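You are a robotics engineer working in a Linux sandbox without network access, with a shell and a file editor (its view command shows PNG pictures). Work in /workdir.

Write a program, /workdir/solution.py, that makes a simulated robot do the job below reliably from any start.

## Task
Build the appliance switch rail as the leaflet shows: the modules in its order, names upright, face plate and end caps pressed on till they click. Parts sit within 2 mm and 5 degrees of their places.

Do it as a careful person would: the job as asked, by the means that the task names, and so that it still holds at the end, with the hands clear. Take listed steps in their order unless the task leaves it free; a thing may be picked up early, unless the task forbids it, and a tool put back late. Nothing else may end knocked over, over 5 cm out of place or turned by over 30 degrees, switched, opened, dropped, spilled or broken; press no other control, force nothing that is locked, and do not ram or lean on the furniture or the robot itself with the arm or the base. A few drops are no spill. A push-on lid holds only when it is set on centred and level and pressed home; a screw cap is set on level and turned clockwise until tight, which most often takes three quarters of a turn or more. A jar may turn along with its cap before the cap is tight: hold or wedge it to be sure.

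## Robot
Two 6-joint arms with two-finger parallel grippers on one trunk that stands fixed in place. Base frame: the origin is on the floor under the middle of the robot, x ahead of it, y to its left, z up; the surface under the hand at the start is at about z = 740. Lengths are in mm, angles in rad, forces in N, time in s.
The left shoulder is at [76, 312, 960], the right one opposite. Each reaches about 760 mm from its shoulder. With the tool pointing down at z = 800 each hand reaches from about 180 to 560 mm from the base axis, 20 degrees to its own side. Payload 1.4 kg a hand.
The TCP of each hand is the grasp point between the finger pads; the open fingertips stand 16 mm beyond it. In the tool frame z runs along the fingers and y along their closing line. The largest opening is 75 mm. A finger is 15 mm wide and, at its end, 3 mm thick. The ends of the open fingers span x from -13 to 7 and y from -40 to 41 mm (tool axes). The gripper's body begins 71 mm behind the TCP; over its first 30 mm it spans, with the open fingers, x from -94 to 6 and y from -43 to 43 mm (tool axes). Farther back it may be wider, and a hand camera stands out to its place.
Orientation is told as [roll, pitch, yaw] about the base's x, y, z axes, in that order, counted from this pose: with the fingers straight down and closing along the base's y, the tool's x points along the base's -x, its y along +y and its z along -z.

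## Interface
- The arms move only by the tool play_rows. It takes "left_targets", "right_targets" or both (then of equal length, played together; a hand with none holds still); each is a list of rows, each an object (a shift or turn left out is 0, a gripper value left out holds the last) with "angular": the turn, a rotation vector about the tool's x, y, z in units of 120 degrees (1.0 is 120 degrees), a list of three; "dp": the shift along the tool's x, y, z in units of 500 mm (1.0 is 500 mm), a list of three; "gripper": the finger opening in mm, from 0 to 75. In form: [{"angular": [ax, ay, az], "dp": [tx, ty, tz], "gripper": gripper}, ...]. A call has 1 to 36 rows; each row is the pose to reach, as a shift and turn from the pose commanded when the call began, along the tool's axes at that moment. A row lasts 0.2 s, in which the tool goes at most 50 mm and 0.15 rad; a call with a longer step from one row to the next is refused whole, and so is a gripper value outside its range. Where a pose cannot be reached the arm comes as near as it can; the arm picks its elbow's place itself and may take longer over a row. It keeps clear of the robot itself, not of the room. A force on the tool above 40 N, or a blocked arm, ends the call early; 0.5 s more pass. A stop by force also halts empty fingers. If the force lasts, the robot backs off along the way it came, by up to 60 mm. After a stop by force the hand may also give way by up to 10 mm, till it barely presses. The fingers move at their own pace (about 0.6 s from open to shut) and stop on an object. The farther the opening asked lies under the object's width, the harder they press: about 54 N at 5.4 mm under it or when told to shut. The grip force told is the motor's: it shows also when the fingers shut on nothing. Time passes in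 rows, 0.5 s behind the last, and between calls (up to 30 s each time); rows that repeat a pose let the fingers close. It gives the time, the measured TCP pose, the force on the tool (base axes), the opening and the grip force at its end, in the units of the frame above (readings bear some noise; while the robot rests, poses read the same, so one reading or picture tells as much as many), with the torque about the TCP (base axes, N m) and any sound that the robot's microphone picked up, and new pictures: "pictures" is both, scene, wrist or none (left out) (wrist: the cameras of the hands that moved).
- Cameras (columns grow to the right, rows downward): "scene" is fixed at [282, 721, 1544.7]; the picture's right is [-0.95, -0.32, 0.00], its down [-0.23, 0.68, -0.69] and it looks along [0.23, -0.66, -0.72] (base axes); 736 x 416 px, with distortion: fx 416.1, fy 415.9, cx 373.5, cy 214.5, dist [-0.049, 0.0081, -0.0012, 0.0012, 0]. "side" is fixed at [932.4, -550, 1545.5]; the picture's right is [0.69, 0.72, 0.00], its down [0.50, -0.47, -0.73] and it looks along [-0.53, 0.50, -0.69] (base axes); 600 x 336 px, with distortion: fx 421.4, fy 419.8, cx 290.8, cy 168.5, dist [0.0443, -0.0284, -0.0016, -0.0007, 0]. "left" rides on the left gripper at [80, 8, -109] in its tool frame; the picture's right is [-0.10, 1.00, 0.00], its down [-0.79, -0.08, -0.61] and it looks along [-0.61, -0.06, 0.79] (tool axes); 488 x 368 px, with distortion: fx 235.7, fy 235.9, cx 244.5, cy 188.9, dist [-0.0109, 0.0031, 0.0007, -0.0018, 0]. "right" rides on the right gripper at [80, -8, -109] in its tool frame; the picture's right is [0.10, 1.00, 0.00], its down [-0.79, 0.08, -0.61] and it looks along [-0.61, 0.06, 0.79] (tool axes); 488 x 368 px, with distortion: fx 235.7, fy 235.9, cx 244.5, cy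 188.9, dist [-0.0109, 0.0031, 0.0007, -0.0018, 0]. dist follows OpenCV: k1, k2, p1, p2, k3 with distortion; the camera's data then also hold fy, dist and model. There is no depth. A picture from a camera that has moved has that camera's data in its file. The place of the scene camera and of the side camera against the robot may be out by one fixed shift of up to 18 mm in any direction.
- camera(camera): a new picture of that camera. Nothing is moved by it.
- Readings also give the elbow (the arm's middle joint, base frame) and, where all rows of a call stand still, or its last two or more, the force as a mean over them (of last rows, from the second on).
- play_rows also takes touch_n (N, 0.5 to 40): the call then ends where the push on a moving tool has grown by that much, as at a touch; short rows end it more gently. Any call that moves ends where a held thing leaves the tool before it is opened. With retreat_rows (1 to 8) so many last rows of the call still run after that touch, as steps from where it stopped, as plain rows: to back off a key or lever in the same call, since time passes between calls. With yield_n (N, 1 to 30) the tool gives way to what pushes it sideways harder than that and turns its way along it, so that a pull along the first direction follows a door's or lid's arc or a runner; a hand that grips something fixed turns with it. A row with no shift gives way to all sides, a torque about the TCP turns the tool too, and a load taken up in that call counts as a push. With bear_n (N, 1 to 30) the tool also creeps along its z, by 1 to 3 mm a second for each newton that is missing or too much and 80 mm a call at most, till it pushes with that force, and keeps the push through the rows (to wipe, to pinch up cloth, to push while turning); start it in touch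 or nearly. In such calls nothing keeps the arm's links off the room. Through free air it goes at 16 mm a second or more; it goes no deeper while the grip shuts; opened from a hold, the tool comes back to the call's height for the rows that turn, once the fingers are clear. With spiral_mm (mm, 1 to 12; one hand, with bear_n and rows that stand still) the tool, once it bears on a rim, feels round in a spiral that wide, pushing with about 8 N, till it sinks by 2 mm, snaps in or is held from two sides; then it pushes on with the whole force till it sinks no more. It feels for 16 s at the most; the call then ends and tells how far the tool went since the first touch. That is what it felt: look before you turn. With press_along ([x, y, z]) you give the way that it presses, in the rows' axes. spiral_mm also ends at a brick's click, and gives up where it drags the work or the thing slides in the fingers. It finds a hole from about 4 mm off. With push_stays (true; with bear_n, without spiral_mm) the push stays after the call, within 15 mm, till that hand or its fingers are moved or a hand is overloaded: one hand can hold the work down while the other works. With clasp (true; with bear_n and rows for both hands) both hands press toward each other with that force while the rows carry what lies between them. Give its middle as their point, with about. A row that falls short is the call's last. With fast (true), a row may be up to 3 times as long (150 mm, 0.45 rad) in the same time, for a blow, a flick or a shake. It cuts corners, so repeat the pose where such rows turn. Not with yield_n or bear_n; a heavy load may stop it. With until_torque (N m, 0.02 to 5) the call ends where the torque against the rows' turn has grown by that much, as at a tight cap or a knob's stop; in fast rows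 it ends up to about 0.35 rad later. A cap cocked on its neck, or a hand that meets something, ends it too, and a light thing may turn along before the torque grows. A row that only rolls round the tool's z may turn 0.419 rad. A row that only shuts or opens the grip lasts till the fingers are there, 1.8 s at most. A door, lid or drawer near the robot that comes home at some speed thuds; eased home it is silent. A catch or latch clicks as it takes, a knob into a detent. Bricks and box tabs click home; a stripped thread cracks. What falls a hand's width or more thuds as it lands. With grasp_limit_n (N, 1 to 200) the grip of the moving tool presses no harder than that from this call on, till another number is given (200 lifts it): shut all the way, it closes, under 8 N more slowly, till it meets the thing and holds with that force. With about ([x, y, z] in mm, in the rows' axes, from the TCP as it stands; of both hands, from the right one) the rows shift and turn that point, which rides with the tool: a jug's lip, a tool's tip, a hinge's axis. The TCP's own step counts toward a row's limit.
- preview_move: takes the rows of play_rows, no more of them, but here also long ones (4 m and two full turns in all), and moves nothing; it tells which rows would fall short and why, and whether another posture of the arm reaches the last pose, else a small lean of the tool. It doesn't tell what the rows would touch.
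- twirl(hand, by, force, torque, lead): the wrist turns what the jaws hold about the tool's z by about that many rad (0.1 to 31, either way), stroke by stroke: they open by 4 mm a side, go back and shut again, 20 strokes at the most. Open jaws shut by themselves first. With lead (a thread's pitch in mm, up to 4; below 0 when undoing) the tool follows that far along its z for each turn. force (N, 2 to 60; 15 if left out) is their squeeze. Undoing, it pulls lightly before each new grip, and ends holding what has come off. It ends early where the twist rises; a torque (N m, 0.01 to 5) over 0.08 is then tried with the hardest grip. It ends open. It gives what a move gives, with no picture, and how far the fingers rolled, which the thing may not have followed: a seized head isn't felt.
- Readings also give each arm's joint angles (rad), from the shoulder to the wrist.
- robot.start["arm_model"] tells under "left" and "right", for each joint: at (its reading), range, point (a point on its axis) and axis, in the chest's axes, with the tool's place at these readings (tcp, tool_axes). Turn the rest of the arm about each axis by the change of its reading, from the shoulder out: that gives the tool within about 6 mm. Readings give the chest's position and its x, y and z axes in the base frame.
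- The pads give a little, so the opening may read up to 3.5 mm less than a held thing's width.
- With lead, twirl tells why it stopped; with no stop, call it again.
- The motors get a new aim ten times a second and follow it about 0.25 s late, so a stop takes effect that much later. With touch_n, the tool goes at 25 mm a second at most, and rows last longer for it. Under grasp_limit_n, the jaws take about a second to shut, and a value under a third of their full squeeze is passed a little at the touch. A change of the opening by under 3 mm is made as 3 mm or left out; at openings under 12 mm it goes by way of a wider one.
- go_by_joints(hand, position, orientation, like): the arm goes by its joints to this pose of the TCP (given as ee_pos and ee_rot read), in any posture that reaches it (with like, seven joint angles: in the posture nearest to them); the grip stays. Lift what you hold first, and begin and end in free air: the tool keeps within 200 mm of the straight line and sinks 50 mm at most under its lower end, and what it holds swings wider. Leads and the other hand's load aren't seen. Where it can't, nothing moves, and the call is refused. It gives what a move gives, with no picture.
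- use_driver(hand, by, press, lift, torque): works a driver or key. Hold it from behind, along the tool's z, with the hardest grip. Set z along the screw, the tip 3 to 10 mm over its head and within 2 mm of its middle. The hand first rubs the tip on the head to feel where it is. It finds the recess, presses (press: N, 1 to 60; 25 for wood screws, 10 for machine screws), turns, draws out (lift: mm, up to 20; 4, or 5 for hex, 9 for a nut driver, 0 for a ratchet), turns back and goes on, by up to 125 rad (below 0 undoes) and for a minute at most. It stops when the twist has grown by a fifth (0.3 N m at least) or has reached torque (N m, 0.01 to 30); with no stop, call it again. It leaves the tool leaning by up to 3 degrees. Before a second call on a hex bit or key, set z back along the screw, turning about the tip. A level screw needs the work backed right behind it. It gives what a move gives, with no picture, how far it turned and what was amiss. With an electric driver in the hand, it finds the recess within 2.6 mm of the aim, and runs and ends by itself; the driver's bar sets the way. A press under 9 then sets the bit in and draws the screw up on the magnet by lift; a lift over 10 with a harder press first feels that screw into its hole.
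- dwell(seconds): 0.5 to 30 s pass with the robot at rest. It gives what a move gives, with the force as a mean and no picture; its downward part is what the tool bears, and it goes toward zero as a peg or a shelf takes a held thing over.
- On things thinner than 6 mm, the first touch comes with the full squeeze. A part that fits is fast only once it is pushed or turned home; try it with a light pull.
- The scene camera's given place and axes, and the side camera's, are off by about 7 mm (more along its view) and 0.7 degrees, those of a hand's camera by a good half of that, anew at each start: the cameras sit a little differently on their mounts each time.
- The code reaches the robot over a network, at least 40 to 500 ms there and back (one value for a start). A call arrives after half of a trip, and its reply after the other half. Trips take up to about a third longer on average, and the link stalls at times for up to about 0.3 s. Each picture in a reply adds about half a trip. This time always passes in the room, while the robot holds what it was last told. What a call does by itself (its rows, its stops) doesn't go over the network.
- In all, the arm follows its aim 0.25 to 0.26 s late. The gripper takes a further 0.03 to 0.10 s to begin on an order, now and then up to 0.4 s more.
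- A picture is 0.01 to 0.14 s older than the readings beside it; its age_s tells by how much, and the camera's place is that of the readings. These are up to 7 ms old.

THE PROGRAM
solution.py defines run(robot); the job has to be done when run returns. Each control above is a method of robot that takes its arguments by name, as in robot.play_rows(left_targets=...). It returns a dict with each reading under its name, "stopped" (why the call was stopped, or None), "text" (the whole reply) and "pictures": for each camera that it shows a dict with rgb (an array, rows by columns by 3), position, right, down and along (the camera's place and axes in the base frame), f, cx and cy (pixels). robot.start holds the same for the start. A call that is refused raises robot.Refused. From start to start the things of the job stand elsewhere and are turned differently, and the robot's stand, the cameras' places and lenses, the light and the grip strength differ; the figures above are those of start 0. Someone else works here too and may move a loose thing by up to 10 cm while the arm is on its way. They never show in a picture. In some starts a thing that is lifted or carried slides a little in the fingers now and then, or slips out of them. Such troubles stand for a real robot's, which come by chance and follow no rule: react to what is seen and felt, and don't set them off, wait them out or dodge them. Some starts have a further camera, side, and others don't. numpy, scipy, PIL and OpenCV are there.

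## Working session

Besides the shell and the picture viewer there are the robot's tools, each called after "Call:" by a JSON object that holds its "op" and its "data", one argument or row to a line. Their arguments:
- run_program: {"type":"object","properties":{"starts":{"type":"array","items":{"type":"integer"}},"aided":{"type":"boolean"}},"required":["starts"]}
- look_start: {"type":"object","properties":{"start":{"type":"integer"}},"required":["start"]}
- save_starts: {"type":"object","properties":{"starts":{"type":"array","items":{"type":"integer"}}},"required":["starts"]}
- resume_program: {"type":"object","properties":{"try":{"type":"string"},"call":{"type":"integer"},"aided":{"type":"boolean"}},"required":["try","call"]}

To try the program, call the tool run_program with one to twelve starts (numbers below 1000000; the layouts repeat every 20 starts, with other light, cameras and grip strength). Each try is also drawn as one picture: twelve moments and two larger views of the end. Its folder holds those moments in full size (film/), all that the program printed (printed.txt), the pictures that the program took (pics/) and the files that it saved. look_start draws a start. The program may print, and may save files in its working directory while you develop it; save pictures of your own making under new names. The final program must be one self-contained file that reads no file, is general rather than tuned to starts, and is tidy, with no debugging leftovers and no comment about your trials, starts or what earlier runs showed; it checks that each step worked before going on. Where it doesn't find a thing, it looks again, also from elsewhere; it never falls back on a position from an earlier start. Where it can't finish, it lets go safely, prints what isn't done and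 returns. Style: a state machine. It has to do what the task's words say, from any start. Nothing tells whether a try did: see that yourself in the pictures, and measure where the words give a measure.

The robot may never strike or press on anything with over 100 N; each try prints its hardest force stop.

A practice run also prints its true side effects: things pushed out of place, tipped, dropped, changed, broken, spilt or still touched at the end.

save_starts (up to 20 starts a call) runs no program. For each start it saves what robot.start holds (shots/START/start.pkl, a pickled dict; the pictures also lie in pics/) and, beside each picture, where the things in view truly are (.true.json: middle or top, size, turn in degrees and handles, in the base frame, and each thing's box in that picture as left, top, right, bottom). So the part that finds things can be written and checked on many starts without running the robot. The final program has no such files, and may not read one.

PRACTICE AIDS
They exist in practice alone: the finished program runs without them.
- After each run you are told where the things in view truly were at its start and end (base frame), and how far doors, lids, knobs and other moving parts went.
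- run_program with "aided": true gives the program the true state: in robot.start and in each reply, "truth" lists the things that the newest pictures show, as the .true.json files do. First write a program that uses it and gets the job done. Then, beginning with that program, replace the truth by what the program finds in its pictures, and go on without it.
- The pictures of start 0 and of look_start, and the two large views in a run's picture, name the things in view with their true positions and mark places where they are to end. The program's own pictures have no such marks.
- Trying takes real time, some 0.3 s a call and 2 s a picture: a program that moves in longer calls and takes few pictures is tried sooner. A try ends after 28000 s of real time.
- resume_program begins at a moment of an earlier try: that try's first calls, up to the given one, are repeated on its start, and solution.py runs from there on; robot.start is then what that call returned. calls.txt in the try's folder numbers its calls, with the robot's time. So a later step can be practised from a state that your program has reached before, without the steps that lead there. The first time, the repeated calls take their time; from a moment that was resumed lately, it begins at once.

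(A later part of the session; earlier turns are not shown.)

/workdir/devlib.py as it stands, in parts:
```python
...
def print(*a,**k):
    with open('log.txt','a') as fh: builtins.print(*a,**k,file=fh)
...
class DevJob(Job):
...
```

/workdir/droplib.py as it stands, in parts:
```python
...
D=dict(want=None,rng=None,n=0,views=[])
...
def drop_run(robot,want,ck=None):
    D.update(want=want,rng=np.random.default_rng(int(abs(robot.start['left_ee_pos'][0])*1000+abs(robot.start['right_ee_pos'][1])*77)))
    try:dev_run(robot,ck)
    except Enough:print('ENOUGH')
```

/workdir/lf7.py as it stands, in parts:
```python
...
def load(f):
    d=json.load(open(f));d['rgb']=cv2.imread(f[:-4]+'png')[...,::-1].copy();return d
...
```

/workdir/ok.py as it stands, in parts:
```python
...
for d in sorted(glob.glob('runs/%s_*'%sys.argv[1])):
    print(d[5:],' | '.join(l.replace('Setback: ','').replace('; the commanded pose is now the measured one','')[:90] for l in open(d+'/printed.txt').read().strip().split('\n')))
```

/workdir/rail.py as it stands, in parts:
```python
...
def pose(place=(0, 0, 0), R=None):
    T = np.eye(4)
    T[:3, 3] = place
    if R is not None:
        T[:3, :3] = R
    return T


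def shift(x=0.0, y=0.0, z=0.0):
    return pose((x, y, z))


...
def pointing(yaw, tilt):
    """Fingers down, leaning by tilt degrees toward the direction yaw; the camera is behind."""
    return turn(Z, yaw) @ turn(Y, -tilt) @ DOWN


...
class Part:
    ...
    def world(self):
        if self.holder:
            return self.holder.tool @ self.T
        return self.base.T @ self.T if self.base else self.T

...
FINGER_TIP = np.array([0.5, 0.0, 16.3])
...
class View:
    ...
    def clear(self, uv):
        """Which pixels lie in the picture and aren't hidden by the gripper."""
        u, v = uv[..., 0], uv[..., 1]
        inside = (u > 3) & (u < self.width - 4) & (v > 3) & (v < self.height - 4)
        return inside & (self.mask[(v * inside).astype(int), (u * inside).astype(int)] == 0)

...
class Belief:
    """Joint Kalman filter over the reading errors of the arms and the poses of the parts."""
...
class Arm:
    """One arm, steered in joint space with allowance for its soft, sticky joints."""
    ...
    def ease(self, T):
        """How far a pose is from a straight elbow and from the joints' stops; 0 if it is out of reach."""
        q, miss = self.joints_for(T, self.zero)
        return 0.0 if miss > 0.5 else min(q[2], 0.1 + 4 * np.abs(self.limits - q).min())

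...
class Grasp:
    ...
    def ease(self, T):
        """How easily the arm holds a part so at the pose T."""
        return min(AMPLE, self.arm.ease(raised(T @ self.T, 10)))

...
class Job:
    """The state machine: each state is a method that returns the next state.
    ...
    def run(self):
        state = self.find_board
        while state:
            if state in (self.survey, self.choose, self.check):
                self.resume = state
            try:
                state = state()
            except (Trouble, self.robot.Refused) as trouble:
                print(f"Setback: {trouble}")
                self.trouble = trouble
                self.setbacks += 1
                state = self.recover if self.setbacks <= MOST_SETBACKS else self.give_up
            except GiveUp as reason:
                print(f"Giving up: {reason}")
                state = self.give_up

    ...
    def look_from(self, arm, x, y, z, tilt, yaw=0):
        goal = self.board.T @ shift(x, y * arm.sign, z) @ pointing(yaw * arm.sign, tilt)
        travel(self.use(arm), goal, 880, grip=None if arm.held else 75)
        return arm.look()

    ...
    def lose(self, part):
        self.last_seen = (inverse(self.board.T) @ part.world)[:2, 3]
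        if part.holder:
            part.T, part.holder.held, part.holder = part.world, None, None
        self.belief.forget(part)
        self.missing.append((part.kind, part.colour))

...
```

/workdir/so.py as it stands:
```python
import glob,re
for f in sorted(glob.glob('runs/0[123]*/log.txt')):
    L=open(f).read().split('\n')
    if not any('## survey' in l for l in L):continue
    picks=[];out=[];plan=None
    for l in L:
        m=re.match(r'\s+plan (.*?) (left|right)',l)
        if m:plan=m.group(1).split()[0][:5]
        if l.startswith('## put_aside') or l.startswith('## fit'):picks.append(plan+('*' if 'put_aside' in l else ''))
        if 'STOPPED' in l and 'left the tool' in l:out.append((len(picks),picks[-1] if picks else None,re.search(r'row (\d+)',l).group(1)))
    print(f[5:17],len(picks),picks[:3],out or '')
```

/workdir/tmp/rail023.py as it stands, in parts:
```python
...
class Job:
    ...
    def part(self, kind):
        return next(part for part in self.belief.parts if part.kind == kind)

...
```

View /workdir/tmp/m.jpg

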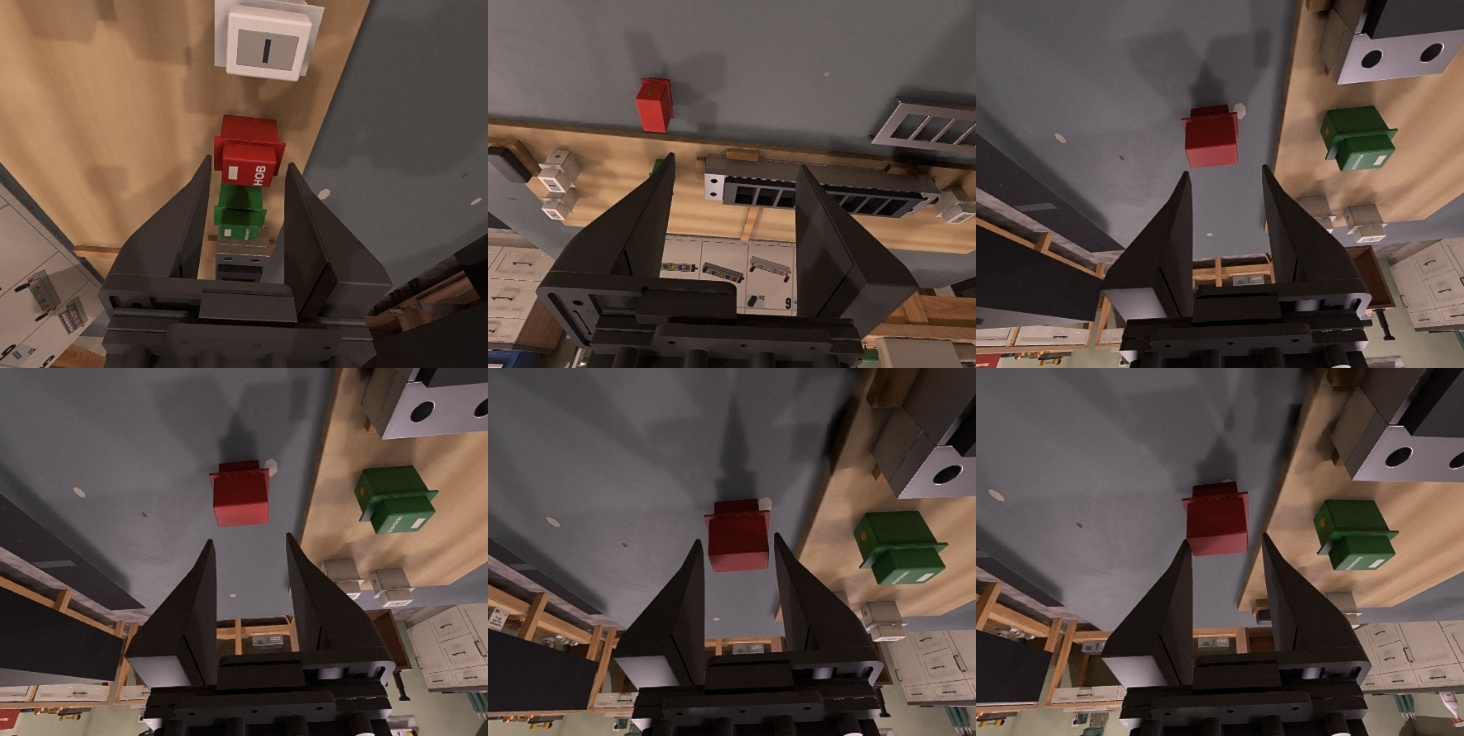

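```bash
cd /workdir && grep -l "left the tool" runs/*/printed.txt | wc -l; for f in $(grep -l "left the tool" runs/*/printed.txt); do echo "$f: $(grep -A2 'left the tool' $f | tr '\n' '|' | sed 's/; the commanded pose is now the measured one//g; s/Setback: //g; s/the held thing left the tool//g; s/arm was stopped: stopped in//g' | cut -c1-150)"; done | tail -45; cat droplib.py; cat drop_solution2.py; cat dl.sh; cat build.sh; cat ed.py
```

```text
27
runs/023_start308/printed.txt: the left  row 5 (left hand): |the end cap didn't go in|The grid may not sit right.|
runs/023_start312/printed.txt: the left  row 4 (left hand): |the end cap didn't go in|the end cap didn't go in|
runs/023_start315/printed.txt: the left  row 5 (left hand): |the red module didn't go in|The rail is built.|
runs/025_start415/printed.txt: the left  row 16 (left hand): |the right hand doesn't get into place with the fuse|The rail is built.|
runs/025_start417/printed.txt: the left  row 4 (left hand): |The rail is built.|
runs/027_start413/printed.txt: the left  row 3 (left hand): |the face plate isn't where it was|Giving up: can't find: face plate|
runs/030_start601/printed.txt: the left  row 5 (left hand): |The rail is built.|
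runs/030_start602/printed.txt: the left  row 6 (left hand): |the grid isn't where it was|the red module isn't where it was|
runs/032_start614/printed.txt: the left  row 6 (left hand): |The rail is built.|
runs/032_start617/printed.txt: the left  row 17 (left hand): |The rail is built.|
runs/032_start7753/printed.txt: the left  row 6 (left hand): |the grid isn't where it was|the left hand doesn't get into place with the face plate|
runs/036_start617/printed.txt: the left  row 18 (left hand): |The rail is built.|
runs/036_start7753/printed.txt: the left  row 20 (left hand): |The rail is built.|
runs/037_start1002/printed.txt: the left  row 6 (left hand): |The rail is built.|
runs/037_start1008/printed.txt: the left  row 6 (left hand): |the fuse isn't where it was|The rail is built.|
runs/038_start1014/printed.txt: the left  row 20 (left hand): |the right hand doesn't get into place with the red module|the left  row 6 (left hand): |the fuse isn't where it was|The
runs/039_start771908/printed.txt: the left  row 7 (left hand): |the left hand doesn't get into place with the blue module|the right hand doesn't get into place with the fuse|the left  
runs/039_start81761/printed.txt: the left  row 6 (left hand): |The rail is built.|
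runs/040_start812278/printed.txt: the left  row 8 (left hand): |Giving up: can't find: face plate|Not done: grid, red module, blue module, yellow module, green module, fuse, fuse, fuse
runs/044_start2010/printed.txt: the left  row 20 (left hand): |the blue module isn't where it was|dropped on purpose|
runs/048_start3021/printed.txt: the left  row 5 (left hand): |the left hand doesn't get into place with the face plate|The rail is built.|
runs/048_start3022/printed.txt: the left  row 17 (left hand): |The rail is built.|
runs/048_start3028/printed.txt: the left  row 6 (left hand): |The rail is built.|
runs/049_start4033/printed.txt: the left  row 8 (left hand): |The rail is built.|
runs/049_start4034/printed.txt: the left  row 6 (left hand): |the fingers didn't close on the end cap|The rail is built.|
runs/049_start4037/printed.txt: the left  row 5 (left hand): |The rail is built.|
runs/049_start4041/printed.txt: the right  row 13 (right hand): |the red module isn't where it was|the red module isn't where it was|
"""practice only: lets go of a part on purpose in mid-carry"""
from devlib import *
import devlib,rail
class Enough(Exception):pass
D=dict(want=None,rng=None,n=0,views=[])
_bring=rail.bring
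def bring(arm,T):
    part=arm.held;spec=D['want'](part,D['rng'])
    if spec is None:return _bring(arm,T)
    lo,hi=spec;follow=arm.follow
    def cut(poses,forces=None,grip=None):
        del arm.follow
        top=min(hi,len(poses)-3)
        k=int(D['rng'].integers(min(lo,top),top+1));w=min(75,arm.opening+D['rng'].choice([4,6,10]))
        poses=list(poses[:k+3]);play=arm.robot.play_rows
        def rows(**kw):
            key=arm.side+'_targets';r=kw[key];i=len(r)-min(3,len(r)-1)
            kw[key]=[dict(x,gripper=float(w if j>=i else 0)) for j,x in enumerate(r)]
            return play(**kw)
        arm.robot.play_rows=rows
        try:arm.follow(poses)
        except Trouble:pass
        finally:del arm.robot.play_rows
        arm.grip(0);D['n']+=1;D['views']=[]
        print(f'   DROPPED {part.name} row {k} w {w:.0f}')
        raise Trouble('dropped on purpose')
    arm.follow=cut
    return _bring(arm,T)
rail.bring=bring
_lf=Job.look_from
def look_from(s,*a):
    v=_lf(s,*a)
    if D['n'] and s.missing and len(D['views'])<6:
        D['views'].append(v)
        names={'plate':'plate','grid':'grid','cap':'cap'}
        k,c=s.missing[0];key=names.get(k) or ('fuse' if c=='pale' else c)
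        tr=[t for t in s.robot.last.get('truth') or [] if key in t['name']]
        if tr:D['truth']=tr
        if len(D['views'])==1:print('   TRUTH',[(t['centre'],t['yaw']+90,t['tilt']) for t in tr])
        parts=[(p.kind,p.colour,p.world.copy()) for p in s.belief.parts]
        vs=[dict(rgb=x.rgb,focal=x.focal,centre=x.centre,dist=x.dist,T=x.T,mask=x.mask,wood=x.wood_tint) for x in D['views']]
        pickle.dump(dict(views=vs,parts=parts,missing=list(s.missing),last=s.last_seen,truth=D.get('truth')),open(f'drop{D["n"]:02d}.pkl','wb'))
    return v
Job.look_from=look_from
_fa=rail.find_askew
def fa(views,kind,colour,plane,parts):
    p=_fa(views,kind,colour,plane,parts)
    print('   ASKEW',p and (tw(p.T@pose(p.shape.centre)),round(p.match,2)));return p
rail.find_askew=fa
def drop_run(robot,want,ck=None):
    D.update(want=want,rng=np.random.default_rng(int(abs(robot.start['left_ee_pos'][0])*1000+abs(robot.start['right_ee_pos'][1])*77)))
    try:dev_run(robot,ck)
    except Enough:print('ENOUGH')
import sys;sys.path.insert(0,'/workdir')
from droplib import *
CK=['044_start2010/ck208.pkl','044_start2011/ck207.pkl','044_start2012/ck219.pkl','044_start2013/ck217.pkl','044_start2014/ck227.pkl','044_start2015/ck197.pkl']
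def run(robot):
    n={}
    def want(part,rng):
        if part.kind!='plate':raise Enough
        n['k']=n.get('k',0)+1
        if n['k'] in (1,2):return (10,14)
    drop_run(robot,want,find_ck(robot,CK))
for d in runs/$1*; do echo "== $d"; grep -E "DROPPED|TRUTH|ASKEW|plan |TROUBLE|STOPPED|ENOUGH|give_up|after|final" $d/log.txt | grep -v "on purpose" | sed 's/cpu.*//; s/merit/m/; s/cost [0-9.]*//; s/  */ /g' | cut -c1-130; grep -E "Giving|Traceback|Error" $d/printed.txt; done
#!/bin/sh
cd /workdir; cat src/*.py > rail.py
def sub(p,a,b):
    p='/workdir/src/'+p;s=open(p).read();assert s.count(a)==1,(p,a,s.count(a));open(p,'w').write(s.replace(a,b))
```

```bash
cd /workdir && cat devlib.py | head -120; cat dev_solution.py; cat rep.py | head -60
```

```text
import pickle,os,time,numpy as np,cv2
from rail import *
import rail,builtins
def print(*a,**k):
    with open('log.txt','a') as fh: builtins.print(*a,**k,file=fh)
if os.getcwd()=='/workdir': print=builtins.print
np.set_printoptions(precision=1,suppress=True,linewidth=200)
def overlay(view,parts,sc=2):
    im=cv2.resize(cv2.cvtColor((255*(view.rgb/255.)**.7).astype(np.uint8),cv2.COLOR_RGB2BGR),None,fx=sc,fy=sc,interpolation=cv2.INTER_CUBIC)
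    for b in parts:
        i=view.visible(b,parts)
        if not len(i):continue
        for u in view.project(carry(b.world,b.shape.points[i])):cv2.circle(im,tuple(np.round(((u+.5)*sc-.5)*16).astype(int)),10,(255,0,255) if b.holder else (0,255,0),-1,cv2.LINE_AA,4)
    return cv2.rotate(im,cv2.ROTATE_180)
def truth_world(B):
    P={}
    def add(n,k,x,y,z,cov):
        P[n]=Part(k,shift(x,y,z));B.enter(P[n],cov)
    add('board','board',568,45,752,spread6(1,.1,.01,.1))
    add('trough','trough',484,45,752,spread6(1,.2,.05,.2));add('grid','grid',571,45,760,spread6(1,.3,.1,.3));add('plate','plate',656,45,760,spread6(1,.3,.1,.3))
    for n,x,y in[('red',493,-225),('fuse1',493,250),('blue',568,415),('fuse2',493,380),('yellow',493,315),('fuse3',568,-325),('green',493,-160),('fuse4',493,-290)]:add(n,'module',x,y,752,spread6(1,.2,.2,1))
    add('capL','cap',493,445,754,spread6(1,.5,.5,1));add('capR','cap',493,-355,754,spread6(1,.5,.5,1))
    return P
def tw(T):
    t=to_twist(T);return np.r_[t[:3],np.degrees(t[3:])]
class Spy:
    """wraps the robot: counts calls, prints sounds"""
    def __init__(s,robot,n=0): s._r=robot;s.start=robot.start;s.Refused=robot.Refused;s.n=n;s.last=robot.start;s.truth={};pickle.dump(dict(robot.start),open('start.pkl','wb'))
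    def __getattr__(s,k):
        if k.startswith('_'): raise AttributeError(k)
        f=getattr(s._r,k)
        def g(**kw):
            r=f(**kw);s.n+=1;s.last=r
            with open('replies.pkl','ab') as fh: pickle.dump((s.n,k,kw,{a:b for a,b in r.items() if a!='pictures'}),fh)
            for t in r.get('truth') or []:
                s.truth[t['name']]=t
            for line in r['text'].split('\n'):
                if 'heard' in line: print('   [call',s.n,']',line[:200],[r[x+'_ft_force'] for x in('left','right') if x+'_targets' in kw],'bear' if 'bear_n' in kw else '')
            if r['stopped']:print('   [call',s.n,'] STOPPED',r['stopped'])
            return r
        return g
def save(name,state,arms):
    rb=arms[0].robot;keep=[a.reply for a in arms]
    for a in arms:a.robot=None;a.reply=None
    pickle.dump((rb.n,state),open(f'ck_{name}.pkl','wb'));print('CHECKPOINT',name,'after call',rb.n)
    for a,k in zip(arms,keep):a.robot=rb;a.reply=k
_look=Arm.look
def look(self,*a,**k):
    before=self.tool.copy();t=time.process_time();view=_look(self,*a,**k);n=self.robot.n
    parts=[p for p in self.belief.parts if p.holder in(None,self)]
    print(f'look {n} {self.side} corr',tw(inverse(before)@self.tool),' '.join(f'{p.name.split()[0] if p.kind=="module" else p.kind}:{p.seen}/{p.match:.2f}' for p in parts if p.seen>15),f'cpu {time.process_time()-t:.1f}')
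    cv2.imwrite(f'o{n:03d}.jpg',overlay(view,parts),[cv2.IMWRITE_JPEG_QUALITY,88])
    return view
Arm.look=look
def replies(run):
    out=[];fh=open(f'/workdir/runs/{run}/replies.pkl','rb')
    while True:
        try:out.append(pickle.load(fh))
        except EOFError:return out
def load(robot,path):
    n,state=pickle.load(open('/workdir/runs/'+path,'rb'));robot=Spy(robot,n)
    for a in state[1]:a.robot=robot;a.reply=robot.start
    return robot,state
def tr_(robot,name,near=None):
    ts=[t for t in robot.last.get('truth') or [] if name in t['name']]
    if near is not None and ts: ts=[min(ts,key=lambda t:np.linalg.norm(np.array(t['centre'])-near))]
    return [(t['centre'],t['yaw']+90,t['tilt'],t['foot_top_z']) for t in ts]
class Replay:
    """plays back the replies of a run, whatever is asked"""
    class Refused(Exception):pass
    def __init__(s,run):
        import glob,json
        s.log=replies(run);s.n=0;s.last=None
        s.start=pickle.load(open('/workdir/runs/%s/start.pkl'%run if os.path.exists('/workdir/runs/%s/start.pkl'%run) else '/workdir/shots/%s/start.pkl'%run.split('start')[1],'rb'))
        s.pics=[f for f in sorted(glob.glob(f'/workdir/runs/{run}/pics/*.png'),key=lambda f:int(f.split('/')[-1].split('_')[0])) if '/000_' not in f]
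    def __getattr__(s,k):
        if k.startswith('_'): raise AttributeError(k)
        def g(**kw):
            import json
            n,name,kw0,r=s.log[s.n];s.n+=1;assert name==k,(name,k,n)
            if k=='camera':
                f=s.pics.pop(0);d=json.load(open(f[:-3]+'json'));d['rgb']=cv2.imread(f)[...,::-1].copy();r=dict(r,pictures={kw['camera']:d})
            return r
        return g

class DevJob(Job):
    first='find_board'
    def find_board(s):
        return Job.find_board(s) if s.first=='find_board' else getattr(s,s.first)
def _wrap(name):
    f=getattr(Job,name)
    def g(s):
        rb=s.robot;t=time.process_time()
        if name=='choose' and rb.n:
            keep=[a.reply for a in s.arms];s.robot=None;s.resume=None
            for a in s.arms:a.robot=a.reply=None
            tr,s.trouble=s.trouble,None
            pickle.dump((rb.n,s),open(f'ck{rb.n:03d}.pkl','wb'));s.robot=rb;s.trouble=tr;s.resume=s.choose
            for a,k in zip(s.arms,keep):a.robot=rb;a.reply=k
        print(f'## {name} call {rb.n} t={rb.last.get("time_s")}', s.steps[0].name if s.steps else '')
        if name=='recover':print('   TROUBLE',s.trouble)
        if name in('release','recover') and s.arm.held and s.steps:print('   off',tw(inverse(s.seat(s.steps[0]))@s.arm.held.world),'latched',s.latched,'open',s.arm.opening)
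        r=f(s)
        if name=='choose' and r==s.pick:
            p=s.plan;print(f'   plan {p.part.name} {p.grasp.arm.side} merit {p.merit:.2f} cost {p.grasp.cost:.3f} at',tw(inverse(s.board.T)@p.part.T)+(568,45,752,0,0,0),'' if p.spot is None else tw(inverse(s.board.T)@p.spot)+(568,45,752,0,0,0),f'cpu {time.process_time()-t:.1f}')
        if name in('survey','search'):print('   missing',s.missing,'gland',s.gland,[(p.name,(tw(inverse(s.board.T)@p.T)+(568,45,752,0,0,0))[[0,1,2,5]].round().tolist(),round(float(p.match),2)) for p in s.others() if p not in s.fitted],f'cpu {time.process_time()-t:.1f}')
        return r
    g.__name__=name;return g
for _n in'survey search read_leaflet choose pick put_aside fit press release inspect recover give_up'.split():setattr(DevJob,_n,_wrap(_n))
def dev_run(robot,ck=None):
    if ck:
        n,job=pickle.load(open('/workdir/runs/'+ck,'rb'));robot=Spy(robot,n);job.robot=robot;job.first='choose'
        for a in job.arms:a.robot=robot;a.reply=robot.start;a.clicks=getattr(a,'clicks',0)
    else:job=DevJob(Spy(robot))
    job.run()
_check=Job.check
def check(s):
    step,part=s.steps[0],s.plan.part
    print('   after',tw(inverse(s.seat(step))@part.T),part.seen,round(float(part.match),2));return _check(s)
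DevJob.check=check
import sys;sys.path.insert(0,'/workdir')
from devlib import *
def run(robot): dev_run(robot)
"""replays a run with the code that made it; collects looks and moves"""
import sys,importlib.util
RUN,code=sys.argv[1:3]
spec=importlib.util.spec_from_file_location('rail',code);m=importlib.util.module_from_spec(spec);sys.modules['rail']=m;spec.loader.exec_module(m)
from devlib import *
import devlib
looks=[];moves=[]
rb=Replay(RUN)
def look(self,*a,**k):
    before=self.tool.copy();view=devlib._look(self,*a,**k)
    parts=[(id(p),p.kind,p.colour,p.world.copy(),p.T.copy() if p.holder else None,job.fitted[p].y if p in job.fitted else None,p.seen,p.match) for p in self.belief.parts if p.holder in(None,self)]
    import copy;view0,view=view,copy.copy(view);view.maps=view.image=None
    looks.append(dict(n=rb.n,side=self.side,view=view,parts=parts,touching=k.get('touching'),step=job.steps[0].y if job.steps else None,before=before,tool=self.tool.copy(),q=self.q,load=self.load,mount=self.mount))
    return view0
Arm.look=look
_f=Arm.follow
def follow(self,poses,forces=None,grip=None,**o):
    q0,sag,lag,o0,ad=self.q.copy(),self.sag.copy(),self.lag.copy(),self.ordered.copy(),self.adrift
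    _f(self,poses,forces,grip,**o)
    moves.append(dict(n=rb.n,side=self.side,q0=q0,o0=o0,q=self.q.copy(),ordered=self.ordered.copy(),sag=sag,lag=lag,free=forces is None,adrift=ad,goal=poses[-1],tool=self.tool.copy(),want=self.joints_for(poses[-1],self.links)[0],held=self.held and self.held.kind,rows=len(poses)))
Arm.follow=follow
job=Job(rb)
try:job.run()
except AssertionError as e:print('diverged',e)
pickle.dump((looks,moves),open(f'tmp/rep_{RUN}.pkl','wb'));print(RUN,len(looks),rb.n,len(rb.log))
```

```bash
cd /workdir && for f in $(grep -l "left the tool" runs/*/log.txt); do echo "$f: $(awk '/plan /{p=$2" "$3} /STOPPED.*left the tool/{printf "%s (call %s); ", p, $2}' $f)"; done; python - <<'E'
import pickle,numpy as np
np.set_printoptions(precision=2,suppress=True,linewidth=200)
s=pickle.load(open('shots/0/start.pkl','rb'))
print(np.array(s['arm_model']['left']['range']).T)
E
cat runs/049_start4034/printed.txt; grep -n "" so.py | head -30
```

```text
runs/023_start308/log.txt: face plate (call 280); 
runs/023_start312/log.txt: face plate (call 274); 
runs/023_start315/log.txt: grid left (call 44); 
runs/025_start415/log.txt: face plate (call 24); 
runs/025_start417/log.txt: face plate (call 32); 
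runs/027_start413/log.txt: face plate (call 281); 
runs/030_start601/log.txt: face plate (call 40); 
runs/030_start602/log.txt: grid left (call 42); 
runs/032_start614/log.txt: face plate (call 212); 
runs/032_start617/log.txt: face plate (call 32); 
runs/032_start7753/log.txt: grid left (call 40); 
runs/036_start617/log.txt: face plate (call 26); 
runs/036_start7753/log.txt: face plate (call 26); 
runs/041_start2003/log.txt: grid left (call 40); 
runs/044_start2010/log.txt: face plate (call 24); 
[[-2.58 -1.54  0.    0.03 -1.54  0.03 -2.06]
 [ 3.02  2.06  0.    3.05  1.54  3.11  2.06]]
Setback: the left arm was stopped: stopped in row 6 (left hand): the held thing left the tool; the commanded pose is now the measured one
Setback: the fingers didn't close on the end cap
The rail is built.
1:import glob,re
2:for f in sorted(glob.glob('runs/0[123]*/log.txt')):
3:    L=open(f).read().split('\n')
4:    if not any('## survey' in l for l in L):continue
5:    picks=[];out=[];plan=None
6:    for l in L:
7:        m=re.match(r'\s+plan (.*?) (left|right)',l)
8:        if m:plan=m.group(1).split()[0][:5]
9:        if l.startswith('## put_aside') or l.startswith('## fit'):picks.append(plan+('*' if 'put_aside' in l else ''))
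10:        if 'STOPPED' in l and 'left the tool' in l:out.append((len(picks),picks[-1] if picks else None,re.search(r'row (\d+)',l).group(1)))
11:    print(f[5:17],len(picks),picks[:3],out or '')
```

```bash
cd /workdir && cat > mdrop_solution.py <<'E'
import sys;sys.path.insert(0,'/workdir')
from droplib import *
import droplib
Job.look_from=droplib._lf
def note_drop(s,part): s.lose(part)
Job.note_drop=note_drop
_search=DevJob.search
def search(s):
    if not D.get('fresh'):return _search(s)
    D['fresh']=False
    (x,y),views,truth=s.last_seen,[],[]
    for dx,dy in((-40,0),(-70,90),(-70,-90),(-130,0)):
        arm=s.arms[int(y+dy<-30)]
        views.append(s.look_from(arm,np.clip(x+dx,-240,-50),np.clip(y+dy,-400,400)*arm.sign,135,14))
        truth.append(s.robot.last.get('truth') or [])
    parts=[(p.kind,p.colour,p.world.copy()) for p in s.belief.parts]
    vs=[dict(rgb=x.rgb,focal=x.focal,centre=x.centre,dist=x.dist,T=x.T,mask=x.mask,wood=x.wood_tint) for x in views]
    pickle.dump(dict(views=vs,parts=parts,missing=list(s.missing),last=s.last_seen,truth=truth),open(f'drop{D["n"]:02d}.pkl','wb'))
    s.missing.clear();s.steps.pop(0);s.setbacks=0
    return s.choose
DevJob.search=search
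def run(robot):
    def want(part,rng):
        if part.kind=='cap' or part.kind=='plate' and D['n']:raise Enough
        if part.kind=='module':
            D['fresh']=True;return (3,18)
    drop_run(robot,want)
E
cp mdrop_solution.py solution.py
python - <<'E'
import pickle,numpy as np
from rail import *
class R:pass
r=R();r.start=pickle.load(open('shots/0/start.pkl','rb'))
b=Belief();A=[Arm(r,s,b) for s in('left','right')]
for (x,y) in[(390,45),(390,165),(390,-75),(400,300),(420,-200),(500,250),(500,-200),(560,380),(560,-300),(560,45)]:
    print((x,y))
    for t in(-38,47):
        print('  t',t,' '.join(''.join('#' if e>.6 else '+' if e>.3 else '.' for e in[a.ease(shift(x,y,760)@pointing(yaw,t)@pose(-FINGER_TIP)) for yaw in range(-180,180,10)]) for a in A))
E
```

```text
(390, 45)
  t -38 ..######..............#####+........ ..........+###+.................####
  t 47 .....+##################............ ..............##################+...
(390, 165)
  t -38 ...########..........+#######+...... ............#......................#
  t 47 .......##################........... .................##############.....
(390, -75)
  t -38 .###+..................###.......... .........######.............+######.
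  t 47 ....+##################............. .............##################.....
(400, 300)
  t -38 .....########+.........+########.... ....................................
  t 47 .........+#################+........ .......................+++..........
(420, -200)
  t -38 .................................... .......#######............#######...
  t 47 .......+##########+................. ...........##################.......
(500, 250)
  t -38 .....#####...............+####+..... ....................................
  t 47 ........+##################......... ....................................
(500, -200)
  t -38 .................................... .......#####................####+...
  t 47 ..........+#####+................... ..........+##################.......
(560, 380)
  t -38 .......###...................###.... ....................................
  t 47 ..........+#################........ ....................................
(560, -300)
  t -38 .................................... ......###...................###.....
  t 47 .................................... .........###################........
(560, 45)
  t -38 ...+#.....................+#........ ....................................
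  t 47 ........+##############............. ................############........
```

Call:
{"op": "run_program", "data": {
  "starts": [5000,5001,5002,5003,5004,5005,5006,5007],
  "aided": true
}}

```text
start 5000: the program ran to its end; ended at 398 s after 219 calls; force stops 0; side effects: rail cover is still touched; picture: runs/050_start5000/film.png
truly, at the start (base frame, mm): module grid middle [571.0, 45.0, 768.0], turned -90.0 degrees; red hob module middle [493.0, -225.0, 774.0], turned -90.0 degrees; white fuse module middle [493.0, 250.0, 774.0], turned -90.0 degrees; blue fridge module middle [568.0, 415.0, 774.0], turned -90.0 degrees; white fuse module middle [493.0, 380.0, 774.0], turned -90.0 degrees; yellow hood module middle [493.0, 315.0, 774.0], turned -90.0 degrees; white fuse module middle [568.0, -325.0, 774.0], turned -90.0 degrees; green washer module middle [493.0, -160.0, 774.0], turned -90.0 degrees; white fuse module middle [493.0, -290.0, 774.0], turned -90.0 degrees; face plate middle [656.0, 45.0, 767.0], turned -90.0 degrees; end cap middle [493.0, 445.0, 766.0], turned -90.0 degrees; end cap middle [493.0, -355.0, 766.0], turned -90.0 degrees; aluminium trough middle [484.0, 56.0, 769.0], turned -90.0 degrees; switch kit board middle [568.0, 45.0, 751.0], turned -90.0 degrees
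truly, at the end (base frame, mm): module grid middle [485.0, 46.0, 786.0], turned -90.0 degrees; red hob module middle [379.0, -71.0, 762.0], turned -93.0 degrees; white fuse module middle [482.0, 110.0, 806.0], turned 46.0 degrees; blue fridge module middle [574.0, 319.0, 772.0], turned -84.0 degrees; white fuse module middle [395.0, -20.0, 753.0], turned 53.0 degrees; yellow hood module middle [553.0, 200.0, 772.0], turned -51.0 degrees; white fuse module middle [544.0, -158.0, 765.0], turned -25.0 degrees; green washer module middle [475.0, -159.0, 774.0], turned -90.0 degrees; white fuse module middle [487.0, 12.0, 816.0], turned -97.0 degrees; face plate middle [389.0, 213.0, 747.0], turned -90.0 degrees; end cap middle [493.0, 445.0, 766.0], turned -90.0 degrees; end cap middle [493.0, -355.0, 766.0], turned -90.0 degrees; aluminium trough middle [484.0, 56.0, 769.0], turned -90.0 degrees; switch kit board middle [568.0, 45.0, 751.0], turned -90.0 degrees; leg socket middle [449.0, 332.0, 365.0], turned -90.0 degrees; switch rail leaflet middle [826.0, 117.0, 873.0], turned -91.0 degrees
truly, parts that move: laser bracket slides from 0 (shut) to 160 (open) mm: -0 at the start, -0 to -0 on the way, -0 at the end; laser pole crank turns from 0 (shut) to 2880 (open) degrees: -0 at the start, -0 to -0 on the way, -0 at the end
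Setback: dropped on purpose
Setback: dropped on purpose
Setback: dropped on purpose
Setback: dropped on purpose
Setback: dropped on purpose
Setback: dropped on purpose
Setback: dropped on purpose
Setback: dropped on purpose

start 5001: the program ran to its end; ended at 373 s after 216 calls; force stops 0; side effects: rail cover is still touched; picture: runs/050_start5001/film.png
truly, at the start (base frame, mm): module grid middle [571.0, 45.0, 768.0], turned -90.0 degrees; red hob module middle [493.0, -225.0, 774.0], turned -90.0 degrees; white fuse module middle [493.0, 250.0, 774.0], turned -90.0 degrees; blue fridge module middle [568.0, 415.0, 774.0], turned -90.0 degrees; white fuse module middle [493.0, 380.0, 774.0], turned -90.0 degrees; yellow hood module middle [493.0, 315.0, 774.0], turned -90.0 degrees; white fuse module middle [568.0, -325.0, 774.0], turned -90.0 degrees; green washer module middle [493.0, -160.0, 774.0], turned -90.0 degrees; white fuse module middle [493.0, -290.0, 774.0], turned -90.0 degrees; face plate middle [656.0, 45.0, 767.0], turned -90.0 degrees; end cap middle [493.0, 445.0, 766.0], turned -90.0 degrees; end cap middle [493.0, -355.0, 766.0], turned -90.0 degrees; aluminium trough middle [484.0, 56.0, 769.0], turned -90.0 degrees; switch kit board middle [568.0, 45.0, 751.0], turned -90.0 degrees
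truly, at the end (base frame, mm): module grid middle [485.0, 46.0, 786.0], turned -90.0 degrees; red hob module middle [301.0, -135.0, 760.0], turned -85.0 degrees; white fuse module middle [484.0, 140.0, 806.0], turned 25.0 degrees; blue fridge module middle [625.0, 417.0, 772.0], turned -76.0 degrees; white fuse module middle [494.0, 336.0, 774.0], turned -90.0 degrees; yellow hood module middle [655.0, -3.0, 774.0], turned -99.0 degrees; white fuse module middle [577.0, -168.0, 765.0], turned -98.0 degrees; green washer module middle [484.0, -39.0, 806.0], turned 167.0 degrees; white fuse module middle [530.0, -120.0, 765.0], turned -87.0 degrees; face plate middle [387.0, 213.0, 747.0], turned -90.0 degrees; end cap middle [493.0, 445.0, 766.0], turned -90.0 degrees; end cap middle [493.0, -355.0, 766.0], turned -90.0 degrees; aluminium trough middle [484.0, 56.0, 769.0], turned -90.0 degrees; switch kit board middle [568.0, 45.0, 751.0], turned -90.0 degrees
truly, parts that move: laser bracket slides from 0 (shut) to 160 (open) mm: -0 at the start, -0 to -0 on the way, -0 at the end; laser pole crank turns from 0 (shut) to 2880 (open) degrees: -0 at the start, -0 to -0 on the way, -0 at the end
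Setback: dropped on purpose
Setback: dropped on purpose
Setback: dropped on purpose
Setback: dropped on purpose
Setback: dropped on purpose
Setback: dropped on purpose
Setback: dropped on purpose
Setback: dropped on purpose

start 5002: the program ran to its end; ended at 439 s after 233 calls; force stops 0; side effects: rail cover is still touched; picture: runs/050_start5002/film.png
truly, at the start (base frame, mm): module grid middle [571.0, 45.0, 768.0], turned -90.0 degrees; red hob module middle [493.0, -225.0, 774.0], turned -90.0 degrees; white fuse module middle [493.0, 250.0, 774.0], turned -90.0 degrees; blue fridge module middle [568.0, 415.0, 774.0], turned -90.0 degrees; white fuse module middle [493.0, 380.0, 774.0], turned -90.0 degrees; yellow hood module middle [493.0, 315.0, 774.0], turned -90.0 degrees; white fuse module middle [568.0, -325.0, 774.0], turned -90.0 degrees; green washer module middle [493.0, -160.0, 774.0], turned -90.0 degrees; white fuse module middle [493.0, -290.0, 774.0], turned -90.0 degrees; face plate middle [656.0, 45.0, 767.0], turned -90.0 degrees; end cap middle [493.0, 445.0, 766.0], turned -90.0 degrees; end cap middle [493.0, -355.0, 766.0], turned -90.0 degrees; aluminium trough middle [484.0, 56.0, 769.0], turned -90.0 degrees; switch kit board middle [568.0, 45.0, 751.0], turned -90.0 degrees
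truly, at the end (base frame, mm): module grid middle [485.0, 46.0, 786.0], turned -90.0 degrees; red hob module middle [387.0, -73.0, 762.0], turned -89.0 degrees; white fuse module middle [480.0, 119.0, 806.0], turned 23.0 degrees; blue fridge module middle [532.0, 273.0, 774.0], turned -146.0 degrees; white fuse module middle [615.0, 235.0, 765.0], turned 2.0 degrees; yellow hood module middle [494.0, 37.0, 806.0], turned -72.0 degrees; white fuse module middle [485.0, -74.0, 807.0], turned -115.0 degrees; green washer module middle [396.0, -140.0, 762.0], turned 68.0 degrees; white fuse module middle [604.0, -100.0, 765.0], turned 76.0 degrees; face plate middle [386.0, 215.0, 747.0], turned -90.0 degrees; end cap middle [493.0, 445.0, 766.0], turned -90.0 degrees; end cap middle [493.0, -355.0, 766.0], turned -90.0 degrees; aluminium trough middle [484.0, 56.0, 769.0], turned -90.0 degrees; switch kit board middle [568.0, 45.0, 751.0], turned -90.0 degrees
truly, parts that move: laser bracket slides from 0 (shut) to 160 (open) mm: -0 at the start, -0 to -0 on the way, -0 at the end; laser pole crank turns from 0 (shut) to 2880 (open) degrees: -0 at the start, -0 to -0 on the way, -0 at the end
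Setback: dropped on purpose
Setback: dropped on purpose
Setback: dropped on purpose
Setback: dropped on purpose
Setback: dropped on purpose
Setback: dropped on purpose
Setback: dropped on purpose
Setback: the right hand doesn't get into place with the fuse
Setback: dropped on purpose

start 5003: the program ran to its end; ended at 468 s after 226 calls; force stops 0; side effects: rail cover is still touched; picture: runs/050_start5003/film.png
truly, at the start (base frame, mm): module grid middle [571.0, 45.0, 768.0], turned -90.0 degrees; red hob module middle [493.0, -225.0, 774.0], turned -90.0 degrees; white fuse module middle [493.0, 250.0, 774.0], turned -90.0 degrees; blue fridge module middle [568.0, 415.0, 774.0], turned -90.0 degrees; white fuse module middle [493.0, 380.0, 774.0], turned -90.0 degrees; yellow hood module middle [493.0, 315.0, 774.0], turned -90.0 degrees; white fuse module middle [568.0, -325.0, 774.0], turned -90.0 degrees; green washer module middle [493.0, -160.0, 774.0], turned -90.0 degrees; white fuse module middle [493.0, -290.0, 774.0], turned -90.0 degrees; face plate middle [656.0, 45.0, 767.0], turned -90.0 degrees; end cap middle [493.0, 445.0, 766.0], turned -90.0 degrees; end cap middle [493.0, -355.0, 766.0], turned -90.0 degrees; aluminium trough middle [484.0, 56.0, 769.0], turned -90.0 degrees; switch kit board middle [568.0, 45.0, 751.0], turned -90.0 degrees
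truly, at the end (base frame, mm): module grid middle [485.0, 46.0, 786.0], turned -90.0 degrees; red hob module middle [205.0, -221.0, 753.0], turned 4.0 degrees; white fuse module middle [493.0, 249.0, 774.0], turned -90.0 degrees; blue fridge module middle [288.0, 168.0, 753.0], turned -101.0 degrees; white fuse module middle [561.0, 167.0, 765.0], turned 3.0 degrees; yellow hood module middle [491.0, 314.0, 774.0], turned -90.0 degrees; white fuse module middle [558.0, -325.0, 774.0], turned -90.0 degrees; green washer module middle [504.0, -159.0, 774.0], turned -87.0 degrees; white fuse module middle [635.0, -84.0, 772.0], turned -56.0 degrees; face plate middle [388.0, 213.0, 747.0], turned -90.0 degrees; end cap middle [493.0, 445.0, 766.0], turned -90.0 degrees; end cap middle [493.0, -355.0, 766.0], turned -90.0 degrees; aluminium trough middle [484.0, 56.0, 769.0], turned -90.0 degrees; switch kit board middle [568.0, 45.0, 751.0], turned -90.0 degrees
truly, parts that move: laser bracket slides from 0 (shut) to 160 (open) mm: -0 at the start, -0 to -0 on the way, -0 at the end; laser pole crank turns from 0 (shut) to 2880 (open) degrees: -0 at the start, -0 to -0 on the way, -0 at the end
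Setback: dropped on purpose
Setback: dropped on purpose
Setback: dropped on purpose
Setback: dropped on purpose
Setback: dropped on purpose
Setback: dropped on purpose
Setback: dropped on purpose
Setback: the fuse isn't where it was
Setback: dropped on purpose

start 5004: the program ran to its end; ended at 497 s after 259 calls; force stops 0; side effects: rail cover is still touched; picture: runs/050_start5004/film.png
truly, at the start (base frame, mm): module grid middle [571.0, 45.0, 768.0], turned -90.0 degrees; red hob module middle [493.0, -225.0, 774.0], turned -90.0 degrees; white fuse module middle [493.0, 250.0, 774.0], turned -90.0 degrees; blue fridge module middle [568.0, 415.0, 774.0], turned -90.0 degrees; white fuse module middle [493.0, 380.0, 774.0], turned -90.0 degrees; yellow hood module middle [493.0, 315.0, 774.0], turned -90.0 degrees; white fuse module middle [568.0, -325.0, 774.0], turned -90.0 degrees; green washer module middle [493.0, -160.0, 774.0], turned -90.0 degrees; white fuse module middle [493.0, -290.0, 774.0], turned -90.0 degrees; face plate middle [656.0, 45.0, 767.0], turned -90.0 degrees; end cap middle [493.0, 445.0, 766.0], turned -90.0 degrees; end cap middle [493.0, -355.0, 766.0], turned -90.0 degrees; aluminium trough middle [484.0, 56.0, 769.0], turned -90.0 degrees; switch kit board middle [568.0, 45.0, 751.0], turned -90.0 degrees
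truly, at the end (base frame, mm): module grid middle [484.0, 46.0, 786.0], turned -90.0 degrees; red hob module middle [419.0, -118.0, 762.0], turned -90.0 degrees; white fuse module middle [490.0, 108.0, 807.0], turned -139.0 degrees; blue fridge module middle [585.0, 207.0, 765.0], turned -77.0 degrees; white fuse module middle [492.0, 380.0, 774.0], turned -91.0 degrees; yellow hood module middle [550.0, 238.0, 776.0], turned 177.0 degrees; white fuse module middle [571.0, -252.0, 772.0], turned -135.0 degrees; green washer module middle [664.0, 77.0, 765.0], turned -70.0 degrees; white fuse module middle [484.0, -44.0, 805.0], turned -90.0 degrees; face plate middle [387.0, 214.0, 747.0], turned -90.0 degrees; end cap middle [493.0, 445.0, 766.0], turned -90.0 degrees; end cap middle [493.0, -355.0, 766.0], turned -90.0 degrees; aluminium trough middle [484.0, 56.0, 769.0], turned -90.0 degrees; switch kit board middle [568.0, 45.0, 751.0], turned -90.0 degrees
truly, parts that move: laser bracket slides from 0 (shut) to 160 (open) mm: -0 at the start, -0 to -0 on the way, -0 at the end; pilot drill battery release button slides from 0 (shut) to 4 (open) mm: -0 at the start, -0 to -0 on the way, -0 at the end; laser pole crank turns from 0 (shut) to 2880 (open) degrees: -0 at the start, -0 to -0 on the way, -0 at the end
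Setback: the left arm was stopped: stopped in row 5 (left hand): the held thing left the tool; the commanded pose is now the measured one
Setback: the left arm was stopped: stopped in row 5 (left hand): the held thing left the tool; the commanded pose is now the measured one
Setback: dropped on purpose
Setback: dropped on purpose
Setback: dropped on purpose
Setback: dropped on purpose
Setback: dropped on purpose
Setback: dropped on purpose
Setback: dropped on purpose
Setback: dropped on purpose

start 5005: the program ran to its end; ended at 438 s after 201 calls; force stops 0; side effects: rail cover is still touched; picture: runs/050_start5005/film.png
truly, at the start (base frame, mm): module grid middle [571.0, 45.0, 768.0], turned -90.0 degrees; red hob module middle [493.0, -225.0, 774.0], turned -90.0 degrees; white fuse module middle [493.0, 250.0, 774.0], turned -90.0 degrees; blue fridge module middle [568.0, 415.0, 774.0], turned -90.0 degrees; white fuse module middle [493.0, 380.0, 774.0], turned -90.0 degrees; yellow hood module middle [493.0, 315.0, 774.0], turned -90.0 degrees; white fuse module middle [568.0, -325.0, 774.0], turned -90.0 degrees; green washer module middle [493.0, -160.0, 774.0], turned -90.0 degrees; white fuse module middle [493.0, -290.0, 774.0], turned -90.0 degrees; face plate middle [656.0, 45.0, 767.0], turned -90.0 degrees; end cap middle [493.0, 445.0, 766.0], turned -90.0 degrees; end cap middle [493.0, -355.0, 766.0], turned -90.0 degrees; aluminium trough middle [484.0, 56.0, 769.0], turned -90.0 degrees; switch kit board middle [568.0, 45.0, 751.0], turned -90.0 degrees
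truly, at the end (base frame, mm): module grid middle [485.0, 46.0, 786.0], turned -90.0 degrees; red hob module middle [447.0, -156.0, 774.0], turned -94.0 degrees; white fuse module middle [497.0, 252.0, 774.0], turned -82.0 degrees; blue fridge module middle [619.0, 210.0, 765.0], turned 43.0 degrees; white fuse module middle [594.0, 93.0, 769.0], turned 107.0 degrees; yellow hood module middle [567.0, 190.0, 765.0], turned 68.0 degrees; white fuse module middle [389.0, -43.0, 753.0], turned -91.0 degrees; green washer module middle [652.0, -124.0, 772.0], turned -82.0 degrees; white fuse module middle [492.0, -166.0, 765.0], turned -109.0 degrees; face plate middle [387.0, 213.0, 747.0], turned -90.0 degrees; end cap middle [493.0, 445.0, 766.0], turned -90.0 degrees; end cap middle [493.0, -355.0, 766.0], turned -90.0 degrees; aluminium trough middle [484.0, 56.0, 769.0], turned -90.0 degrees; switch kit board middle [568.0, 45.0, 751.0], turned -90.0 degrees
truly, parts that move: laser bracket slides from 0 (shut) to 160 (open) mm: -0 at the start, -0 to -0 on the way, -0 at the end; laser pole crank turns from 0 (shut) to 2880 (open) degrees: -0 at the start, -0 to -0 on the way, -0 at the end
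Setback: dropped on purpose
Setback: dropped on purpose
Setback: dropped on purpose
Setback: dropped on purpose
Setback: dropped on purpose
Setback: dropped on purpose
Setback: dropped on purpose
Setback: dropped on purpose

start 5006: the program ran to its end; ended at 350 s after 206 calls; force stops 0; side effects: rail cover is still touched; picture: runs/050_start5006/film.png
truly, at the start (base frame, mm): module grid middle [571.0, 45.0, 768.0], turned -90.0 degrees; red hob module middle [493.0, -225.0, 774.0], turned -90.0 degrees; white fuse module middle [493.0, 250.0, 774.0], turned -90.0 degrees; blue fridge module middle [568.0, 415.0, 774.0], turned -90.0 degrees; white fuse module middle [493.0, 380.0, 774.0], turned -90.0 degrees; yellow hood module middle [493.0, 315.0, 774.0], turned -90.0 degrees; white fuse module middle [568.0, -325.0, 774.0], turned -90.0 degrees; green washer module middle [493.0, -160.0, 774.0], turned -90.0 degrees; white fuse module middle [493.0, -290.0, 774.0], turned -90.0 degrees; face plate middle [656.0, 45.0, 767.0], turned -90.0 degrees; end cap middle [493.0, 445.0, 766.0], turned -90.0 degrees; end cap middle [493.0, -355.0, 766.0], turned -90.0 degrees; aluminium trough middle [484.0, 56.0, 769.0], turned -90.0 degrees; switch kit board middle [568.0, 45.0, 751.0], turned -90.0 degrees
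truly, at the end (base frame, mm): module grid middle [485.0, 46.0, 786.0], turned -90.0 degrees; red hob module middle [493.0, -224.0, 774.0], turned -90.0 degrees; white fuse module middle [716.0, 140.0, 760.0], turned 101.0 degrees; blue fridge module middle [645.0, 367.0, 765.0], turned 12.0 degrees; white fuse module middle [638.0, 58.0, 765.0], turned -116.0 degrees; yellow hood module middle [544.0, 201.0, 772.0], turned -159.0 degrees; white fuse module middle [621.0, -296.0, 772.0], turned -98.0 degrees; green washer module middle [576.0, -66.0, 765.0], turned 157.0 degrees; white fuse module middle [593.0, -249.0, 765.0], turned -43.0 degrees; face plate middle [387.0, 212.0, 747.0], turned -90.0 degrees; end cap middle [493.0, 445.0, 766.0], turned -90.0 degrees; end cap middle [493.0, -355.0, 766.0], turned -90.0 degrees; aluminium trough middle [484.0, 56.0, 769.0], turned -90.0 degrees; switch kit board middle [568.0, 45.0, 751.0], turned -90.0 degrees
truly, parts that move: laser bracket slides from 0 (shut) to 160 (open) mm: -0 at the start, -0 to -0 on the way, -0 at the end; laser pole crank turns from 0 (shut) to 2880 (open) degrees: -0 at the start, -0 to -0 on the way, -0 at the end
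Setback: dropped on purpose
Setback: dropped on purpose
Setback: dropped on purpose
Setback: dropped on purpose
Setback: dropped on purpose
Setback: dropped on purpose
Setback: dropped on purpose
Setback: dropped on purpose

start 5007: the program ran to its end; ended at 395 s after 228 calls; force stops 0; side effects: rail cover is still touched; picture: runs/050_start5007/film.png
truly, at the start (base frame, mm): module grid middle [571.0, 45.0, 768.0], turned -90.0 degrees; red hob module middle [493.0, -225.0, 774.0], turned -90.0 degrees; white fuse module middle [493.0, 250.0, 774.0], turned -90.0 degrees; blue fridge module middle [568.0, 415.0, 774.0], turned -90.0 degrees; white fuse module middle [493.0, 380.0, 774.0], turned -90.0 degrees; yellow hood module middle [493.0, 315.0, 774.0], turned -90.0 degrees; white fuse module middle [568.0, -325.0, 774.0], turned -90.0 degrees; green washer module middle [493.0, -160.0, 774.0], turned -90.0 degrees; white fuse module middle [493.0, -290.0, 774.0], turned -90.0 degrees; face plate middle [656.0, 45.0, 767.0], turned -90.0 degrees; end cap middle [493.0, 445.0, 766.0], turned -90.0 degrees; end cap middle [493.0, -355.0, 766.0], turned -90.0 degrees; aluminium trough middle [484.0, 56.0, 769.0], turned -90.0 degrees; switch kit board middle [568.0, 45.0, 751.0], turned -90.0 degrees
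truly, at the end (base frame, mm): module grid middle [485.0, 46.0, 786.0], turned -90.0 degrees; red hob module middle [388.0, -112.0, 753.0], turned -89.0 degrees; white fuse module middle [495.0, 250.0, 774.0], turned -90.0 degrees; blue fridge module middle [208.0, 161.0, 753.0], turned -158.0 degrees; white fuse module middle [575.0, 68.0, 772.0], turned -100.0 degrees; yellow hood module middle [560.0, 30.0, 772.0], turned 109.0 degrees; white fuse module middle [613.0, -118.0, 765.0], turned 95.0 degrees; green washer module middle [596.0, -204.0, 774.0], turned -98.0 degrees; white fuse module middle [653.0, -128.0, 774.0], turned -84.0 degrees; face plate middle [388.0, 212.0, 747.0], turned -90.0 degrees; end cap middle [493.0, 445.0, 766.0], turned -90.0 degrees; end cap middle [493.0, -355.0, 766.0], turned -90.0 degrees; aluminium trough middle [484.0, 56.0, 769.0], turned -90.0 degrees; switch kit board middle [568.0, 45.0, 751.0], turned -90.0 degrees
truly, parts that move: laser bracket slides from 0 (shut) to 160 (open) mm: -0 at the start, -0 to -0 on the way, -0 at the end; laser pole crank turns from 0 (shut) to 2880 (open) degrees: -0 at the start, -0 to -0 on the way, -0 at the end
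Setback: dropped on purpose
Setback: dropped on purpose
Setback: dropped on purpose
Setback: dropped on purpose
Setback: dropped on purpose
Setback: dropped on purpose
Setback: dropped on purpose
Setback: dropped on purpose
```

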